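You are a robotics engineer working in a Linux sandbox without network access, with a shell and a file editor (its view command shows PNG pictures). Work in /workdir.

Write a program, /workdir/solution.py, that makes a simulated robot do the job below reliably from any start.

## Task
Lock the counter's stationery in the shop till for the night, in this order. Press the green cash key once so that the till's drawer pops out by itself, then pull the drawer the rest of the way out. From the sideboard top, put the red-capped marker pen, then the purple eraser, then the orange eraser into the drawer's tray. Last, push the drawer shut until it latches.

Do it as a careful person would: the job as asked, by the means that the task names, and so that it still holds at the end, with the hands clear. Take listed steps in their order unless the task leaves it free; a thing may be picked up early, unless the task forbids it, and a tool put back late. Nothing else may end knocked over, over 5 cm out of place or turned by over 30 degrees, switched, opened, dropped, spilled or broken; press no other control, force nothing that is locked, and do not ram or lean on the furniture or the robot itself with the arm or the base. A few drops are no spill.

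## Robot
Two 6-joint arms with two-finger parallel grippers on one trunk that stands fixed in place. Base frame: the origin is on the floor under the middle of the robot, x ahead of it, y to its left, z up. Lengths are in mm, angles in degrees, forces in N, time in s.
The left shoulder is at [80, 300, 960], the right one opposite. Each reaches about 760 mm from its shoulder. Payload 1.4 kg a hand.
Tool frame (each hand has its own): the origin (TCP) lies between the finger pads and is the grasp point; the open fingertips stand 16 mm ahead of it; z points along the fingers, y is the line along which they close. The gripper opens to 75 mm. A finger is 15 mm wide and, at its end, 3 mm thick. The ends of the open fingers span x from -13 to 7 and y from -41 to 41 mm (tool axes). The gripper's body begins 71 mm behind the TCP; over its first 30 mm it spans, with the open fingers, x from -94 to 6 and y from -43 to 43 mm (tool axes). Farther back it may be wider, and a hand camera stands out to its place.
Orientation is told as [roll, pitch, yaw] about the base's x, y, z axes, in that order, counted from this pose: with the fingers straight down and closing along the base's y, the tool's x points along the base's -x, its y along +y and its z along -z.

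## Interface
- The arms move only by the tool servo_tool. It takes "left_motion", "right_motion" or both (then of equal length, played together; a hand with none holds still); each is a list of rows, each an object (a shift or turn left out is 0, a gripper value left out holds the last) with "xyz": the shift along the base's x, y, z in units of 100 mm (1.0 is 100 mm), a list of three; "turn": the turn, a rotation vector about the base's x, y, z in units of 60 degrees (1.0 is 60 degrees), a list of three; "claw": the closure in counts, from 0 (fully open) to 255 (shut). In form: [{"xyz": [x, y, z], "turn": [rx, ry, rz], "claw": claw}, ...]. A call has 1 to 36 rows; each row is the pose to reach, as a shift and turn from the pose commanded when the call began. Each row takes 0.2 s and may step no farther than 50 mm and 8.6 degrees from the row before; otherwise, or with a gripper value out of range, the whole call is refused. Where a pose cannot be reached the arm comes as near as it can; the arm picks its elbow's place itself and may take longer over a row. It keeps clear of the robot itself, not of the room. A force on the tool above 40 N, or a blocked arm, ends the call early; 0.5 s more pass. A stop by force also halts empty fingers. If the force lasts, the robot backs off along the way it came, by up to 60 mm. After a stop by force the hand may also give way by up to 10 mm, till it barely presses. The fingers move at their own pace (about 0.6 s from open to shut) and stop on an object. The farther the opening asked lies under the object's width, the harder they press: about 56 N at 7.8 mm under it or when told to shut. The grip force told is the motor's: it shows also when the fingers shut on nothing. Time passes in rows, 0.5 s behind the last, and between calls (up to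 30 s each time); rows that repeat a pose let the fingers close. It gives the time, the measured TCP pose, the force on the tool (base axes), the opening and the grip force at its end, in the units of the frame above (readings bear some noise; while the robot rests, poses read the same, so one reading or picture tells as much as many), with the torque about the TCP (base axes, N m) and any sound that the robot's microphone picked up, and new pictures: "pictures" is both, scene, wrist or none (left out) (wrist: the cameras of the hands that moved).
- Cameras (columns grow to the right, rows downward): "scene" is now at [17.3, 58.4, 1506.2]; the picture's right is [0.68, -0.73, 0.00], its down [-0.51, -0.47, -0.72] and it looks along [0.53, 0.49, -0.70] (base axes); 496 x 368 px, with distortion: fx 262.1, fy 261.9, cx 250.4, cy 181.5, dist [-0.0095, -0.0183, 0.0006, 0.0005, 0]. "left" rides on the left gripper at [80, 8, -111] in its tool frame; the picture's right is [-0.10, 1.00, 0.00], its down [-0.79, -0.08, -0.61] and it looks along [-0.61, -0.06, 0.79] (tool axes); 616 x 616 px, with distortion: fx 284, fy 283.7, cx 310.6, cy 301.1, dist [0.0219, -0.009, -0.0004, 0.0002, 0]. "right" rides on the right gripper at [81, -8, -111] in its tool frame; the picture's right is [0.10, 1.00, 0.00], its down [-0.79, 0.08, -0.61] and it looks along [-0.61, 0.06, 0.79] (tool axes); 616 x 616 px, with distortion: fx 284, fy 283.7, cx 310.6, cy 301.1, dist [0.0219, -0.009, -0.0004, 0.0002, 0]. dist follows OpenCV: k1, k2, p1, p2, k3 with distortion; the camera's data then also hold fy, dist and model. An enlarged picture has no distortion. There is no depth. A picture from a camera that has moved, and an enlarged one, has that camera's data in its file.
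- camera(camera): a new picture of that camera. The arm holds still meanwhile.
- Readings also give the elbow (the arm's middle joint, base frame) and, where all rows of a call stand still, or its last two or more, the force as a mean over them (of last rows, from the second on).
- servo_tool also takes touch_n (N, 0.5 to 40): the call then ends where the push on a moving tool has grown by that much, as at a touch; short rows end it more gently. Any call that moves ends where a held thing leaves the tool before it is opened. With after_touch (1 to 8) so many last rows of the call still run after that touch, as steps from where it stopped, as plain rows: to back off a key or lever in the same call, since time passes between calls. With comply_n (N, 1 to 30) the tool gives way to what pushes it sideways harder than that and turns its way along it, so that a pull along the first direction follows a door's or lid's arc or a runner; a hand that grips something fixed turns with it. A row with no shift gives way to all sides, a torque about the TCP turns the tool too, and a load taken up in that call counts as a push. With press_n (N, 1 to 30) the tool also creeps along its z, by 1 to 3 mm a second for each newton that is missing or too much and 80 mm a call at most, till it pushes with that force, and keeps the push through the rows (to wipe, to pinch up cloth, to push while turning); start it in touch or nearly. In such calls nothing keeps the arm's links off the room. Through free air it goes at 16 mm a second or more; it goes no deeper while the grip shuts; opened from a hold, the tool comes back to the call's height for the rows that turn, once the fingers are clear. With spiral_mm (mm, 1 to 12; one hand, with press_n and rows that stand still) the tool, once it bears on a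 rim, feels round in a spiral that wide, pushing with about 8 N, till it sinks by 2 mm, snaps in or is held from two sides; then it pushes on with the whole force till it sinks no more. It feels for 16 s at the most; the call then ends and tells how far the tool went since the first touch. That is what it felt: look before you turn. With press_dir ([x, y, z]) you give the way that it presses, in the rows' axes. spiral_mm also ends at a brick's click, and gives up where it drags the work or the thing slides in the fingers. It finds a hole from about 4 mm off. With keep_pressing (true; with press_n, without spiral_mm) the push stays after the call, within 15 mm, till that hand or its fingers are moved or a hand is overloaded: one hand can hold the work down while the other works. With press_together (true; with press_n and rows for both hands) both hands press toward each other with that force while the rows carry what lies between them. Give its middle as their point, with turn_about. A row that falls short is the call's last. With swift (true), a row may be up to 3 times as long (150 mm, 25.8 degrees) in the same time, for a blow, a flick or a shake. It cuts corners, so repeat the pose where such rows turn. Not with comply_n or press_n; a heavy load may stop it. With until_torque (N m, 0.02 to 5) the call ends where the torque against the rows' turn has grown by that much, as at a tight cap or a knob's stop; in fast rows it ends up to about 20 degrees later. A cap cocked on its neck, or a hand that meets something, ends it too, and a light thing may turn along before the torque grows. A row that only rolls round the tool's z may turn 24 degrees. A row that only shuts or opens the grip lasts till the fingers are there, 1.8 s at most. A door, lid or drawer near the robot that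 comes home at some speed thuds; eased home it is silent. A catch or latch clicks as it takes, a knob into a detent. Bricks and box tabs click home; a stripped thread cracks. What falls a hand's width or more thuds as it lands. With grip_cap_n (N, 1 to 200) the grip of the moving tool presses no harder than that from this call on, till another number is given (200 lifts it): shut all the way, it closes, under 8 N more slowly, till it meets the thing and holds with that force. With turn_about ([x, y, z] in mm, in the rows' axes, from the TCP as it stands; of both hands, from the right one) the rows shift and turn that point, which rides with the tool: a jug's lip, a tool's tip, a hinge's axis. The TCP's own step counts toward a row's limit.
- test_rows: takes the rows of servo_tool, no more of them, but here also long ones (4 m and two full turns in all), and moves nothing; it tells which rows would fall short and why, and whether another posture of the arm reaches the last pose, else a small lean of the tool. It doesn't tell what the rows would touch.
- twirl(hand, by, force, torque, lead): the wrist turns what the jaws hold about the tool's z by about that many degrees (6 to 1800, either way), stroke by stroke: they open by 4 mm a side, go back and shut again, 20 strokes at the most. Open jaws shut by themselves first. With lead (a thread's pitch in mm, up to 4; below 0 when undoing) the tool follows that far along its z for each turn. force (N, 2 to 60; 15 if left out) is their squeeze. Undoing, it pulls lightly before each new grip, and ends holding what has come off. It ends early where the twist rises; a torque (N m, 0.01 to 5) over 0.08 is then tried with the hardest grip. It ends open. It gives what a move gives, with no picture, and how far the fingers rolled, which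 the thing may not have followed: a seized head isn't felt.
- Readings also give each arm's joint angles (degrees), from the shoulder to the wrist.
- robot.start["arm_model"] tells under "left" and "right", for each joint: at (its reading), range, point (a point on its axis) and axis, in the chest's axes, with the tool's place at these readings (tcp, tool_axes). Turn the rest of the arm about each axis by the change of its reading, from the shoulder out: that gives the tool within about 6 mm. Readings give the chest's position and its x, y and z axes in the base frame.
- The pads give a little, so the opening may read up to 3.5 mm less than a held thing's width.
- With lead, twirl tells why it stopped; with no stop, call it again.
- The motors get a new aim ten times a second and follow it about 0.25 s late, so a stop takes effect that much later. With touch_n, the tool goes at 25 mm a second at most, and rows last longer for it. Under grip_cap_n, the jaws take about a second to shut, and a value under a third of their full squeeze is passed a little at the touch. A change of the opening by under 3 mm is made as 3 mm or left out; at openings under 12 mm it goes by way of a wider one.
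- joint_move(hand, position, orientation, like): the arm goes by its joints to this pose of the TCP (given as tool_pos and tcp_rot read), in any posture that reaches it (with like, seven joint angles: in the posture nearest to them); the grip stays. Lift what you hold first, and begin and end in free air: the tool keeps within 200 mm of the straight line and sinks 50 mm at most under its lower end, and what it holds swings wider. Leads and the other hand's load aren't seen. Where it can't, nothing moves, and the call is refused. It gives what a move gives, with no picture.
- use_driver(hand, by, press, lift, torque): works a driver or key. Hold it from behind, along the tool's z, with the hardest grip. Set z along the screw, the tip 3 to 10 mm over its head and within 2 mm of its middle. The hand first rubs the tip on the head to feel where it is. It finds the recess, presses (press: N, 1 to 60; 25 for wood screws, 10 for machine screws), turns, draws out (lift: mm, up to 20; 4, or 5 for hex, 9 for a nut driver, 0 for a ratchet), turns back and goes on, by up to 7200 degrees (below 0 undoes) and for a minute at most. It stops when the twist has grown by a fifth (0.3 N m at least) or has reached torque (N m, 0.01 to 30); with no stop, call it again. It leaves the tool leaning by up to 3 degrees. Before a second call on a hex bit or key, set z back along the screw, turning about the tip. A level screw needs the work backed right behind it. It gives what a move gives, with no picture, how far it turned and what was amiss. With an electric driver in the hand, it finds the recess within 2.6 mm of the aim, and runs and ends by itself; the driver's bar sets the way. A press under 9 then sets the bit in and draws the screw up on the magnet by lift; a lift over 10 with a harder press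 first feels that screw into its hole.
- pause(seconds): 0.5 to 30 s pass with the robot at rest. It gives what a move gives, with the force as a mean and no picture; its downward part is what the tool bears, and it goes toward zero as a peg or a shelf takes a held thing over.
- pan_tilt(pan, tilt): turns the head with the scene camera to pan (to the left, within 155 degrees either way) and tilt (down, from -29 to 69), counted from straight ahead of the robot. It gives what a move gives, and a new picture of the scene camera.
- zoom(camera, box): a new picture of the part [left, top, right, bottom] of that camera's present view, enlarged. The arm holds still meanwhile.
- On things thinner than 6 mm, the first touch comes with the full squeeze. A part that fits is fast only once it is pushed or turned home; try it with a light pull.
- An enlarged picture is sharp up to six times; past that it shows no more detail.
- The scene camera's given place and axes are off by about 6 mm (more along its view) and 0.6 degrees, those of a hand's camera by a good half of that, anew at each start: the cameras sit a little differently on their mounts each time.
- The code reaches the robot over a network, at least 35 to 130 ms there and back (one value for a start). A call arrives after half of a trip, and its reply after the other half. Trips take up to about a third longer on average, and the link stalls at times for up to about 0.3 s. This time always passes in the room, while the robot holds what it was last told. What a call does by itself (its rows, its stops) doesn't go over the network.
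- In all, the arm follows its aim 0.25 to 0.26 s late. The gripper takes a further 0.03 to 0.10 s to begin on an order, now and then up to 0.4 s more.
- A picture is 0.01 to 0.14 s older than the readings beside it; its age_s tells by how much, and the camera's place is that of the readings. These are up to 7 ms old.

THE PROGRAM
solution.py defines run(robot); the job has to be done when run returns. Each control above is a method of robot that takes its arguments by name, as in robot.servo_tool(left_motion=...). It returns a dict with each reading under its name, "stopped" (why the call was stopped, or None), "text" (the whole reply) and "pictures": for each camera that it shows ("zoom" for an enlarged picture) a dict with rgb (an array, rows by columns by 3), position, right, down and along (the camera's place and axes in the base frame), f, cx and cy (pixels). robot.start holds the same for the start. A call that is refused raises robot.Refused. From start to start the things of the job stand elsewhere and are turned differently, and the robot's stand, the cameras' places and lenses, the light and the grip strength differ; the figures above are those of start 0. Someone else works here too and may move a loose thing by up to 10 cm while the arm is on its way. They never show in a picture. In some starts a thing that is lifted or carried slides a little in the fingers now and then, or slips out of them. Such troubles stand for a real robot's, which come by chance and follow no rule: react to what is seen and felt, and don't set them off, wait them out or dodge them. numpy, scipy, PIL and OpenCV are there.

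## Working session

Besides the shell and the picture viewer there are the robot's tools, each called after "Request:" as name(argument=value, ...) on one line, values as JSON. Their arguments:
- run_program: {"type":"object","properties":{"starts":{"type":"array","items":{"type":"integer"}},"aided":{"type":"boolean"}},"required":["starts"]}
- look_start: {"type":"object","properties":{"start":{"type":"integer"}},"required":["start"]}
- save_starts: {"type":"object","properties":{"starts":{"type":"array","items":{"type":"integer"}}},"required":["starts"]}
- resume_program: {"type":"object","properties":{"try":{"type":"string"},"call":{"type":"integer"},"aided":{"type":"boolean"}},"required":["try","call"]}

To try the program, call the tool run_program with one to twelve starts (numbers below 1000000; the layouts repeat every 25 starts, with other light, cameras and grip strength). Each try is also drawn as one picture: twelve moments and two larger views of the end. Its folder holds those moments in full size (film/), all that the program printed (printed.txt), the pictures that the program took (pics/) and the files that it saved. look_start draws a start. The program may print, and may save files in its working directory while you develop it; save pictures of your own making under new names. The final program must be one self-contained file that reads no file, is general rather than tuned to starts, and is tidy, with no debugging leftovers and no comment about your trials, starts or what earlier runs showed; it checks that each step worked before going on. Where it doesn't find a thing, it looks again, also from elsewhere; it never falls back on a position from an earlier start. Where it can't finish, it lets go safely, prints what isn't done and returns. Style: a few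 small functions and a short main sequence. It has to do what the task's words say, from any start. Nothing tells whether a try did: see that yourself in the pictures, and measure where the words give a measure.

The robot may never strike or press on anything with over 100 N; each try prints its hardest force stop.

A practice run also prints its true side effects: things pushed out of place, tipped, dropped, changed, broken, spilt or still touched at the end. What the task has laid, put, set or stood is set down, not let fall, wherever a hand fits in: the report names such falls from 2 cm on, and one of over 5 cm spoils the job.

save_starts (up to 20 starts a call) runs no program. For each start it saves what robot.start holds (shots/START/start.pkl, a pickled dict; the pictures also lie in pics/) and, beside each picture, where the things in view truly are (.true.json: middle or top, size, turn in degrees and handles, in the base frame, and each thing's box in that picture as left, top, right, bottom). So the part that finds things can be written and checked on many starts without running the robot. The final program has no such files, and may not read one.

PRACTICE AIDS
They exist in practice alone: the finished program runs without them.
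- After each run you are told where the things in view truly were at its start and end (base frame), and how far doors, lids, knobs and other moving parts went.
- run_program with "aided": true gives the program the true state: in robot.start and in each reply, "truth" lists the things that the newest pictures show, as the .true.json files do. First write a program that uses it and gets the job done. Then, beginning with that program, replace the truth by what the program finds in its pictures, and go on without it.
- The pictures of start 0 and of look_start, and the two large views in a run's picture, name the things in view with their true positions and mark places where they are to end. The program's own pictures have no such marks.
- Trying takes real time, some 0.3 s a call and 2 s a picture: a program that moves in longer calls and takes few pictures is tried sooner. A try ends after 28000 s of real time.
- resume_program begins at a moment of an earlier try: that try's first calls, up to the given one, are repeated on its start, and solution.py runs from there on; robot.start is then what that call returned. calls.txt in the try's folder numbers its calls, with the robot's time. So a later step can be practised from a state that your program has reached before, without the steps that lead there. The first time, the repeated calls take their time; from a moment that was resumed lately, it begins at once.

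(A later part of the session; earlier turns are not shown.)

Request:
run_program(starts=[14,12,8,22,9,11], aided=true)

```text
start 14: the program ran to its end; ended at 174 s after 131 calls; force stops 0; side effects: none; picture: runs/007_start14/film.png
truly, at the start (base frame, mm): cash till key middle [710.0, -232.0, 934.0], slid to -0.0 (shut 0.0, open 4.0); till drawer middle [726.0, -120.0, 832.0], slid to 0.0 (shut 0.0, open 150.0); marker pen middle [647.0, 307.0, 809.0], turned 45.0 degrees; eraser middle [607.0, 189.0, 806.0], turned 111.0 degrees; eraser middle [751.0, 163.0, 806.0], turned -60.0 degrees; coin middle [660.0, 240.0, 801.0], turned -90.0 degrees; clear till key middle [710.0, -176.0, 934.0], slid to -0.0 (shut 0.0, open 4.0); one pound fifty till key middle [710.0, -120.0, 934.0], slid to -0.0 (shut 0.0, open 4.0); fifty pence till key middle [710.0, -64.0, 934.0], slid to -0.0 (shut 0.0, open 4.0); bag of carded red buttons middle [620.0, -625.0, 765.0], turned -86.0 degrees; top sideboard drawer middle [732.0, 360.0, 630.0], slid to 0.0 (shut 0.0, open 308.0); twenty pence till key middle [710.0, -8.0, 934.0], slid to -0.0 (shut 0.0, open 4.0)
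truly, at the end (base frame, mm): cash till key middle [710.0, -232.0, 934.0], slid to -0.0 (shut 0.0, open 4.0); till drawer middle [726.0, -120.0, 832.0], slid to -0.0 (shut 0.0, open 150.0); marker pen middle [666.0, -63.0, 824.0], turned -82.0 degrees; till coin tray top [667.0, -120.0, 816.0], turned -90.0 degrees; eraser middle [675.0, -172.0, 822.0], turned 160.0 degrees; eraser middle [709.0, -84.0, 827.0], turned -91.0 degrees
truly, parts that move: cash till key slides from 0 (shut) to 4 (open) mm: -0 at the start, -0 to 4 on the way, -0 at the end; till drawer slides from 0 (shut) to 150 (open) mm: 0 at the start, 0 to 150 on the way, -0 at the end; clear till key slides from 0 (shut) to 4 (open) mm: -0 at the start, -0 to -0 on the way, -0 at the end; one pound fifty till key slides from 0 (shut) to 4 (open) mm: -0 at the start, -0 to -0 on the way, -0 at the end; fifty pence till key slides from 0 (shut) to 4 (open) mm: -0 at the start, -0 to -0 on the way, -0 at the end; top sideboard drawer slides from 0 (shut) to 308 (open) mm: 0 at the start, 0 to 0 on the way, 0 at the end; twenty pence till key slides from 0 (shut) to 4 (open) mm: -0 at the start, -0 to -0 on the way, -0 at the end; sealer timer dial turns from 0 (shut) to 150 (open) degrees: 0 at the start, 0 to 0 on the way, 0 at the end

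start 12: the program ran to its end; ended at 168 s after 134 calls; force stops 0; side effects: marker pen was let fall 3 cm into its place; picture: runs/007_start12/film.png
truly, at the start (base frame, mm): cash till key middle [710.0, -232.0, 934.0], slid to -0.0 (shut 0.0, open 4.0); till drawer middle [726.0, -120.0, 832.0], slid to 0.0 (shut 0.0, open 150.0); marker pen middle [640.0, 254.0, 809.0], turned -121.0 degrees; eraser middle [631.0, 130.0, 806.0], turned -165.0 degrees; eraser middle [716.0, 150.0, 806.0], turned 88.0 degrees; coin middle [660.0, 240.0, 801.0], turned -90.0 degrees; clear till key middle [710.0, -176.0, 934.0], slid to -0.0 (shut 0.0, open 4.0); one pound fifty till key middle [710.0, -120.0, 934.0], slid to -0.0 (shut 0.0, open 4.0); fifty pence till key middle [710.0, -64.0, 934.0], slid to -0.0 (shut 0.0, open 4.0); bag of carded red buttons middle [620.0, -625.0, 765.0], turned -86.0 degrees; top sideboard drawer middle [732.0, 360.0, 630.0], slid to 0.0 (shut 0.0, open 308.0); twenty pence till key middle [710.0, -8.0, 934.0], slid to -0.0 (shut 0.0, open 4.0)
truly, at the end (base frame, mm): cash till key middle [710.0, -232.0, 934.0], slid to -0.0 (shut 0.0, open 4.0); till drawer middle [726.0, -120.0, 832.0], slid to -0.0 (shut 0.0, open 150.0); marker pen middle [629.0, 247.0, 809.0], turned -123.0 degrees; eraser middle [668.0, -58.0, 833.0], turned 90.0 degrees
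truly, parts that move: cash till key slides from 0 (shut) to 4 (open) mm: -0 at the start, -0 to 3.6 on the way, -0 at the end; till drawer slides from 0 (shut) to 150 (open) mm: 0 at the start, 0 to 150 on the way, -0 at the end; clear till key slides from 0 (shut) to 4 (open) mm: -0 at the start, -0 to -0 on the way, -0 at the end; one pound fifty till key slides from 0 (shut) to 4 (open) mm: -0 at the start, -0 to -0 on the way, -0 at the end; fifty pence till key slides from 0 (shut) to 4 (open) mm: -0 at the start, -0 to -0 on the way, -0 at the end; top sideboard drawer slides from 0 (shut) to 308 (open) mm: 0 at the start, 0 to 0 on the way, 0 at the end; twenty pence till key slides from 0 (shut) to 4 (open) mm: -0 at the start, -0 to -0 on the way, -0 at the end; sealer timer dial turns from 0 (shut) to 150 (open) degrees: 0 at the start, 0 to 0 on the way, 0 at the end

start 8: the program ran to its end; ended at 172 s after 127 calls; force stops 0; side effects: none; picture: runs/007_start8/film.png
truly, at the start (base frame, mm): cash till key middle [610.0, -432.0, 934.0], slid to -0.0 (shut 0.0, open 4.0); till drawer middle [626.0, -320.0, 832.0], slid to 0.0 (shut 0.0, open 150.0); marker pen middle [586.0, 81.0, 808.0], turned -24.0 degrees; eraser middle [508.0, -56.0, 806.0], turned -83.0 degrees; eraser middle [686.0, -110.0, 806.0], turned -161.0 degrees; coin middle [560.0, 40.0, 801.0], turned -90.0 degrees; floral cotton square middle [672.0, 437.0, 801.0], its own corners [[522.0, 592.0, 801.0], [518.0, 310.0, 803.0], [804.0, 294.0, 801.0], [810.0, 577.0, 803.0]], 100% lying open; bag of carded red buttons middle [520.0, -825.0, 765.0], turned -86.0 degrees; top sideboard drawer middle [632.0, 160.0, 630.0], slid to 0.0 (shut 0.0, open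 308.0); cash box key middle [689.0, 69.0, 836.0], turned to 0.0 degrees (shut 0.0, open 90.0); bag of carded blue buttons middle [455.0, -925.0, 765.0], turned -95.0 degrees; cash box lid middle [778.0, 70.0, 876.0], turned to -0.0 degrees (shut 0.0, open 105.0)
truly, at the end (base frame, mm): cash till key middle [610.0, -432.0, 934.0], slid to -0.0 (shut 0.0, open 4.0); till drawer middle [626.0, -320.0, 832.0], slid to -0.0 (shut 0.0, open 150.0); marker pen middle [568.0, -263.0, 824.0], turned -83.0 degrees; till coin tray top [567.0, -320.0, 816.0], turned -90.0 degrees; eraser middle [565.0, -400.0, 822.0], turned -177.0 degrees; eraser middle [690.0, -130.0, 806.0], turned -170.0 degrees
truly, parts that move: cash till key slides from 0 (shut) to 4 (open) mm: -0 at the start, -0 to 4 on the way, -0 at the end; till drawer slides from 0 (shut) to 150 (open) mm: 0 at the start, 0 to 150 on the way, -0 at the end; top sideboard drawer slides from 0 (shut) to 308 (open) mm: 0 at the start, 0 to 0 on the way, 0 at the end; cash box key turns from 0 (shut) to 90 (open) degrees: 0 at the start, 0 to 0 on the way, 0 at the end; cash box lid turns from 0 (shut) to 105 (open) degrees: -0 at the start, -0 to -0 on the way, -0 at the end; clear till key slides from 0 (shut) to 4 (open) mm: -0 at the start, -0 to -0 on the way, -0 at the end; one pound fifty till key slides from 0 (shut) to 4 (open) mm: -0 at the start, -0 to -0 on the way, -0 at the end; fifty pence till key slides from 0 (shut) to 4 (open) mm: -0 at the start, -0 to -0 on the way, -0 at the end

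start 22: the program ran to its end; ended at 204 s after 174 calls; force stops 1, the hardest at 40 N; side effects: marker on the floor; stock eraser on the floor; marker was dropped, not set down; marker pen was let fall 76 cm into its place; picture: runs/007_start22/film.png
truly, at the start (base frame, mm): cash till key middle [808.0, 126.0, 934.0], slid to -0.0 (shut 0.0, open 4.0); till drawer middle [739.0, 216.0, 832.0], slid to 0.0 (shut 0.0, open 150.0); marker pen middle [457.0, 459.0, 809.0], turned -81.0 degrees; eraser middle [450.0, 337.0, 806.0], turned 116.0 degrees; eraser middle [533.0, 293.0, 806.0], turned 40.0 degrees; coin middle [438.0, 424.0, 801.0], turned -45.0 degrees; twenty pence till key middle [649.0, 284.0, 934.0], slid to -0.0 (shut 0.0, open 4.0); cash box key middle [509.0, 536.0, 836.0], turned to 0.0 degrees (shut 0.0, open 90.0); fifty pence till key middle [689.0, 245.0, 934.0], slid to -0.0 (shut 0.0, open 4.0); cash box lid middle [571.0, 599.0, 876.0], turned to -0.0 degrees (shut 0.0, open 105.0); one pound fifty till key middle [728.0, 205.0, 934.0], slid to -0.0 (shut 0.0, open 4.0); cash box middle [573.0, 601.0, 826.0], turned -45.0 degrees; top sideboard drawer middle [404.0, 560.0, 630.0], slid to 0.0 (shut 0.0, open 308.0); clear till key middle [768.0, 165.0, 934.0], slid to -0.0 (shut 0.0, open 4.0); shop till middle [778.0, 255.0, 902.0], turned -45.0 degrees
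truly, at the end (base frame, mm): cash till key middle [808.0, 126.0, 934.0], slid to -0.0 (shut 0.0, open 4.0); till drawer middle [739.0, 216.0, 832.0], slid to -0.0 (shut 0.0, open 150.0); marker pen middle [493.0, 147.0, 10.0], turned 143.0 degrees; till coin tray top [698.0, 175.0, 816.0], turned -45.0 degrees; eraser middle [443.0, 329.0, 806.0], turned 120.0 degrees; eraser middle [821.0, -160.0, 6.0], turned -146.0 degrees; floral cotton square middle [237.0, 785.0, 801.0], its own corners [[21.0, 788.0, 801.0], [218.0, 585.0, 803.0], [431.0, 777.0, 801.0], [236.0, 980.0, 803.0]], 100% lying open
truly, parts that move: cash till key slides from 0 (shut) to 4 (open) mm: -0 at the start, -0 to -0 on the way, -0 at the end; till drawer slides from 0 (shut) to 150 (open) mm: 0 at the start, 0 to 0.5 on the way, -0 at the end; twenty pence till key slides from 0 (shut) to 4 (open) mm: -0 at the start, -0 to -0 on the way, -0 at the end; cash box key turns from 0 (shut) to 90 (open) degrees: 0 at the start, 0 to 0 on the way, 0 at the end; fifty pence till key slides from 0 (shut) to 4 (open) mm: -0 at the start, -0 to -0 on the way, -0 at the end; cash box lid turns from 0 (shut) to 105 (open) degrees: -0 at the start, -0 to -0 on the way, -0 at the end; one pound fifty till key slides from 0 (shut) to 4 (open) mm: -0 at the start, -0 to -0 on the way, -0 at the end; top sideboard drawer slides from 0 (shut) to 308 (open) mm: 0 at the start, 0 to 0 on the way, 0 at the end

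start 9: the program ran to its end; ended at 164 s after 127 calls; force stops 0; side effects: none; picture: runs/007_start9/film.png
truly, at the start (base frame, mm): cash till key middle [660.0, -282.0, 934.0], slid to -0.0 (shut 0.0, open 4.0); till drawer middle [676.0, -170.0, 832.0], slid to 0.0 (shut 0.0, open 150.0); marker pen middle [597.0, 139.0, 809.0], turned 167.0 degrees; eraser middle [698.0, 137.0, 806.0], turned 108.0 degrees; eraser middle [635.0, 68.0, 806.0], turned 123.0 degrees; coin middle [610.0, 190.0, 801.0], turned -90.0 degrees; clear till key middle [660.0, -226.0, 934.0], slid to -0.0 (shut 0.0, open 4.0); one pound fifty till key middle [660.0, -170.0, 934.0], slid to -0.0 (shut 0.0, open 4.0); fifty pence till key middle [660.0, -114.0, 934.0], slid to -0.0 (shut 0.0, open 4.0); twenty pence till key middle [660.0, -58.0, 934.0], slid to -0.0 (shut 0.0, open 4.0); top sideboard drawer middle [682.0, 310.0, 630.0], slid to 0.0 (shut 0.0, open 308.0); shop till middle [730.0, -170.0, 902.0], turned -90.0 degrees; bag of carded red buttons middle [570.0, -675.0, 765.0], turned -86.0 degrees; cash box lid middle [828.0, 220.0, 876.0], turned to -0.0 degrees (shut 0.0, open 105.0); floral cotton square middle [722.0, 587.0, 801.0], its own corners [[572.0, 742.0, 801.0], [568.0, 460.0, 803.0], [854.0, 444.0, 801.0], [860.0, 727.0, 803.0]], 100% lying open; cash box middle [830.0, 220.0, 826.0], turned -90.0 degrees
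truly, at the end (base frame, mm): cash till key middle [660.0, -282.0, 934.0], slid to -0.0 (shut 0.0, open 4.0); till drawer middle [676.0, -170.0, 832.0], slid to -0.0 (shut 0.0, open 150.0); marker pen middle [581.0, -103.0, 824.0], turned 86.0 degrees; till coin tray top [617.0, -170.0, 816.0], turned -90.0 degrees; eraser middle [618.0, -155.0, 822.0], turned -179.0 degrees; eraser middle [631.0, -216.0, 822.0], turned 108.0 degrees
truly, parts that move: cash till key slides from 0 (shut) to 4 (open) mm: -0 at the start, -0 to 3.3 on the way, -0 at the end; till drawer slides from 0 (shut) to 150 (open) mm: 0 at the start, 0 to 150 on the way, -0 at the end; clear till key slides from 0 (shut) to 4 (open) mm: -0 at the start, -0 to -0 on the way, -0 at the end; one pound fifty till key slides from 0 (shut) to 4 (open) mm: -0 at the start, -0 to -0 on the way, -0 at the end; fifty pence till key slides from 0 (shut) to 4 (open) mm: -0 at the start, -0 to -0 on the way, -0 at the end; twenty pence till key slides from 0 (shut) to 4 (open) mm: -0 at the start, -0 to -0 on the way, -0 at the end; top sideboard drawer slides from 0 (shut) to 308 (open) mm: 0 at the start, 0 to 0 on the way, 0 at the end; cash box lid turns from 0 (shut) to 105 (open) degrees: -0 at the start, -0 to -0 on the way, -0 at the end

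start 11: the program ran to its end; ended at 198 s after 168 calls; force stops 0; side effects: marker on the floor; stock eraser on the floor; stock eraser on the floor; stock eraser was dropped, not set down; eraser was let fall 73 cm into its place; picture: runs/007_start11/film.png
truly, at the start (base frame, mm): cash till key middle [737.0, 126.0, 934.0], slid to -0.0 (shut 0.0, open 4.0); till drawer middle [669.0, 216.0, 832.0], slid to 0.0 (shut 0.0, open 150.0); marker pen middle [389.0, 397.0, 809.0], turned 62.0 degrees; eraser middle [465.0, 369.0, 806.0], turned -76.0 degrees; eraser middle [504.0, 436.0, 806.0], turned -58.0 degrees; coin middle [368.0, 424.0, 801.0], turned -45.0 degrees; twenty pence till key middle [578.0, 284.0, 934.0], slid to -0.0 (shut 0.0, open 4.0); fifty pence till key middle [618.0, 245.0, 934.0], slid to -0.0 (shut 0.0, open 4.0); one pound fifty till key middle [658.0, 205.0, 934.0], slid to -0.0 (shut 0.0, open 4.0); cash box lid middle [500.0, 599.0, 876.0], turned to -0.0 degrees (shut 0.0, open 105.0); cash box middle [502.0, 601.0, 826.0], turned -45.0 degrees; clear till key middle [697.0, 165.0, 934.0], slid to -0.0 (shut 0.0, open 4.0); shop till middle [707.0, 255.0, 902.0], turned -45.0 degrees; top sideboard drawer middle [334.0, 560.0, 630.0], slid to 0.0 (shut 0.0, open 308.0); shop till plug middle [670.0, 600.0, 1000.0], turned -45.0 degrees; shop till cord middle [781.0, 456.0, 818.0]
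truly, at the end (base frame, mm): cash till key middle [737.0, 126.0, 934.0], slid to -0.0 (shut 0.0, open 4.0); till drawer middle [669.0, 216.0, 832.0], slid to -0.0 (shut 0.0, open 150.0); marker pen middle [389.0, 31.0, 9.0], turned -45.0 degrees; eraser middle [549.0, 34.0, 6.0], turned -30.0 degrees; eraser middle [402.0, 298.0, 6.0], turned 31.0 degrees; floral cotton square middle [166.0, 785.0, 801.0], its own corners [[-49.0, 788.0, 801.0], [147.0, 585.0, 803.0], [360.0, 777.0, 801.0], [165.0, 980.0, 803.0]], 100% lying open; coin middle [368.0, 424.0, 801.0], turned -45.0 degrees
truly, parts that move: cash till key slides from 0 (shut) to 4 (open) mm: -0 at the start, -0 to -0 on the way, -0 at the end; till drawer slides from 0 (shut) to 150 (open) mm: 0 at the start, 0 to 0.3 on the way, -0 at the end; twenty pence till key slides from 0 (shut) to 4 (open) mm: -0 at the start, -0 to -0 on the way, -0 at the end; fifty pence till key slides from 0 (shut) to 4 (open) mm: -0 at the start, -0 to -0 on the way, -0 at the end; one pound fifty till key slides from 0 (shut) to 4 (open) mm: -0 at the start, -0 to -0 on the way, -0 at the end; cash box lid turns from 0 (shut) to 105 (open) degrees: -0 at the start, -0 to -0 on the way, -0 at the end; clear till key slides from 0 (shut) to 4 (open) mm: -0 at the start, -0 to -0 on the way, -0 at the end; top sideboard drawer slides from 0 (shut) to 308 (open) mm: 0 at the start, 0 to 0 on the way, 0 at the end
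```

```bash
cd /workdir && ls && ls src tmp runs && cat src/a_head.py src/b_kin.py
```

```text
pics
runs
shots
solution.py
src
start0
tmp
runs:
003_start16
004_start16
005_start5
006_start4
007_start11
007_start12
007_start14
007_start22
007_start8
007_start9

src:
a_head.py
b_kin.py
c_world.py
e_arm.py
z_dev.py

tmp:
a.png
aided.py
b.png
cam.py
fitkeys.py
grid.py
kin.py
layouts.py
lib.py
o1.txt
o2.txt
plantest.py
scenes0.png
scenes1.png
scenes2.png
"""Lock the stationery in the shop till: open the drawer, put three things in, shut it.

The head camera finds the till and the things, a search over hand poses picks a hand and a way to
reach each place, the hand camera corrects the last stretch, and heights are found by touch.
Lengths are in mm and angles in degrees. A pose is (TCP position, tool axes) in the base frame.
"""
import itertools
from collections import namedtuple

import cv2
import numpy as np
from scipy.optimize import differential_evolution, least_squares
from scipy.spatial.transform import Rotation

# The arms: heading, shoulder, elbow, wrist pitch, wrist yaw, roll.
SIDE = {'left': 1, 'right': -1}
UPPER_ARM, FOREARM, FOREARM_BEND, WRIST, HAND, CRANK = 264.0, 252.3, 13.76, 73.9, 166.4, 43.9
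JOINT_RANGE = np.array([[-148, -88, 2, -88, -88, -118], [148, 118, 175, 88, 88, 118]])
UP = np.array([0.0, 0.0, 1.0])
DOWN = np.diag([-1.0, 1.0, -1.0])

# The hand in tool axes: a finger's outline (x, thickness, z) and the rest as balls (x, y, z, radius).
FINGER = np.array([(6, 0, 16), (-4, 3, 16), (6, 3, 16), (6, 6, 0), (6, 12, -15), (6, 20, -30), (6, 28, -45),
                   (6, 28, -62), (-20, 6, 1), (-36, 12, -14), (-54, 20, -29), (-75, 26, -42), (-94, 28, -52),
                   (-22, 20, -30), (-20, 28, -47), (-48, 28, -47)], float)
PALM = np.array([(x, y, -74, 7) for x in (0, -30, -60, -88) for y in (-37, 37)]
                + [(0, 0, -74, 7), (-85, 0, -90, 14), (-44, 0, -105, 30), (-44, 0, -140, 32),
                   (-44, 0, -170, 42), (15, 0, -111, 7), (45, 0, -111, 7)], float)
FINGERTIP = np.array([2.0, 0.0, 16.0])
PINCH = np.array([0.0, 0.0, 10.0])
FULL_OPENING = 75

# The till in its own axes: x into the till, y to its left, z up from the middle of its foot.
TOP_Z = 800.0
KEY_TOP, KEY_X, KEY_PITCH = 138, -70, 56
CASH_KEY = np.array([KEY_X, -2 * KEY_PITCH, KEY_TOP], float)
TRAVEL, FRONT_X, FRONT_THICKNESS, FRONT_TOP = 150, -182, 10, 84
TRAY_X, TRAY_Y, TRAY_FLOOR = (-171, -61), 145, 16

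Thing = namedtuple('Thing', 'name colour size')
THINGS = (Thing('marker pen', 'red', (135, 18, 18)),
          Thing('purple eraser', 'purple', (62, 22, 12)),
          Thing('orange eraser', 'orange', (62, 22, 12)))

Box = namedtuple('Box', 'centre half yaw margin')
Plan = namedtuple('Plan', 'cost hand values')


class Failed(Exception):
    """A step of the job could not be done."""


# ---------------------------------------------------------------- geometry

def turn(axes, *angles):
    """Rotation(s) about the named moving axes, one after the other."""
    total = np.eye(3)
    for axis, angle in zip(axes, angles):
        cross = np.cross(np.eye(3), np.eye(3)['XYZ'.index(axis)])
        angle = np.radians(angle)[..., None, None]
        total = total @ (np.eye(3) + np.sin(angle) * cross + (1 - np.cos(angle)) * (cross @ cross))
    return total


def tool_axes(heading, tilt, lean):
    """Fingers tilted from straight down toward the heading, closing across it at a slope of lean."""
    return turn('ZXY', heading, lean, -tilt) @ DOWN


def wrap(angle, period=360):
    return (angle + period / 2) % period - period / 2


def corners(size):
    return np.array(list(itertools.product((-0.5, 0.5), repeat=3))) * size


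def shoulder(hand):
    return np.array([60.0, 300.0 * SIDE[hand], 960.0])


def forward(hand, joints):
    heading, upper, elbow, pitch, yaw, roll = np.moveaxis(joints, -1, 0)
    links = ((20, 90), (UPPER_ARM, upper), (FOREARM, upper + elbow - FOREARM_BEND), (WRIST, upper + elbow + pitch))
    wrist = shoulder(hand) + sum(length * turn('ZY', heading, angle)[..., 2] for length, angle in links)
    axes = turn('ZY', heading, upper + elbow + pitch) @ turn('XZ', yaw, roll)
    return wrist + axes @ [CRANK, 0, HAND], axes


def inverse(hand, place, axes):
    """Joint angles for the pose(s), and how far the elbow could still stretch."""
    x, y, z = np.moveaxis(place - axes @ [CRANK, 0, HAND] - shoulder(hand), -1, 0)
    heading = np.degrees(np.arctan2(y, x))
    local = turn('Z', -heading) @ axes
    pitch = np.arctan2(local[..., 0, 2], local[..., 2, 2]) % (2 * np.pi)
    yaw = -np.arcsin(np.clip(local[..., 1, 2], -1, 1))
    roll = np.arctan2(local[..., 1, 0], local[..., 1, 1])
    out, up = np.hypot(x, y) - 20 - WRIST * np.sin(pitch), z - WRIST * np.cos(pitch)
    span = np.hypot(out, up)
    elbow = np.arccos(np.clip((span ** 2 - UPPER_ARM ** 2 - FOREARM ** 2) / (2 * UPPER_ARM * FOREARM), -1, 1))
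    upper = np.arctan2(out, up) - np.arctan2(FOREARM * np.sin(elbow), UPPER_ARM + FOREARM * np.cos(elbow))
    angles = np.degrees(np.stack([np.radians(heading), upper, elbow, pitch - upper - elbow, yaw, roll], -1))
    return angles + [0, 0, FOREARM_BEND, -FOREARM_BEND, 0, 0], UPPER_ARM + FOREARM - span


def carried(place, axes, points):
    """Points given in the axes of the pose(s), in the base frame."""
    return place[..., None, :] + points @ np.swapaxes(axes, -1, -2)


def finger_points(opening):
    right = FINGER + np.multiply.outer(opening, [[0, 0.5, 0]])
    return np.concatenate([right, right * [1, -1, 1]], -2)


def hand_balls(hand, place, axes, opening):
    """Centres and radii of balls that cover the fingers, the hand, its camera and the wrist."""
    palm = np.vstack([PALM, (80, 8 * SIDE[hand], -111, 13)])
    joints = inverse(hand, place, axes)[0]
    link = turn('ZY', joints[..., 0], joints[..., 1:4].sum(-1))
    wrist = carried(place - axes @ [CRANK, 0, HAND], link, np.array([(-70, 0, 0), (0, 0, -WRIST)]))
    centres = np.concatenate([carried(place, axes, finger_points(opening)), carried(place, axes, palm[:, :3]), wrist], -2)
    return centres, np.r_[np.zeros(2 * len(FINGER)), palm[:, 3], 45, 50]


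def gaps(centres, radii, boxes):
    """The least distance from the balls to each box, as a share of the margin that it asks for."""
    x, y, z = np.moveaxis(centres, -1, 0).astype(np.float32)
    shares = []
    for centre, half, yaw, margin in boxes:
        cos, sin = float(np.cos(np.radians(yaw))), float(np.sin(np.radians(yaw)))
        dx, dy, dz = x - float(centre[0]), y - float(centre[1]), z - float(centre[2])
        a, b, c = (abs(d) - float(h) for d, h in zip((cos * dx + sin * dy, cos * dy - sin * dx, dz), half))
        outside = np.sqrt(np.maximum(a, 0) ** 2 + np.maximum(b, 0) ** 2 + np.maximum(c, 0) ** 2)
        shares.append((outside + np.minimum(np.maximum(np.maximum(a, b), c), 0) - radii).min(-1) / margin)
    return np.stack(shares, -1)


def penalty(share):
    """Nothing while a margin is kept, a little as it shrinks and much when it is all but gone."""
    return 2 * np.clip(1 - share, 0, 1) ** 2 + 30 * np.maximum(0.2 - share, 0)


def strain(hand, place, axes, opening, boxes, floor=TOP_Z):
    """How near the pose(s) are to the arm's limits, to the boxes and, fingers apart, to the floor."""
    joints, stretch = inverse(hand, place, axes)
    room = np.minimum(joints - JOINT_RANGE[0], JOINT_RANGE[1] - joints).min(-1)
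    centres, radii = hand_balls(hand, place, axes, opening)
    height = (centres[..., 2] - radii)[..., radii > 0].min(-1) - floor
    return (penalty(stretch / 25) + penalty(room / 15) + penalty(height / 25)
            + penalty(gaps(centres, radii, boxes)).sum(-1))


def search(cost, bounds, hands=SIDE, rounds=60):
    """The hand and the values within the bounds for which cost(hand, *values) is least."""
    plans = []
    for hand in hands:
        best = differential_evolution(lambda values: cost(hand, *values), bounds, popsize=20, maxiter=rounds, tol=0,
                                      strategy='randtobest1bin', recombination=0.9, vectorized=True,
                                      updating='deferred', polish=False, seed=0)
        plans.append(Plan(best.fun, hand, best.x))
    return min(plans)
```

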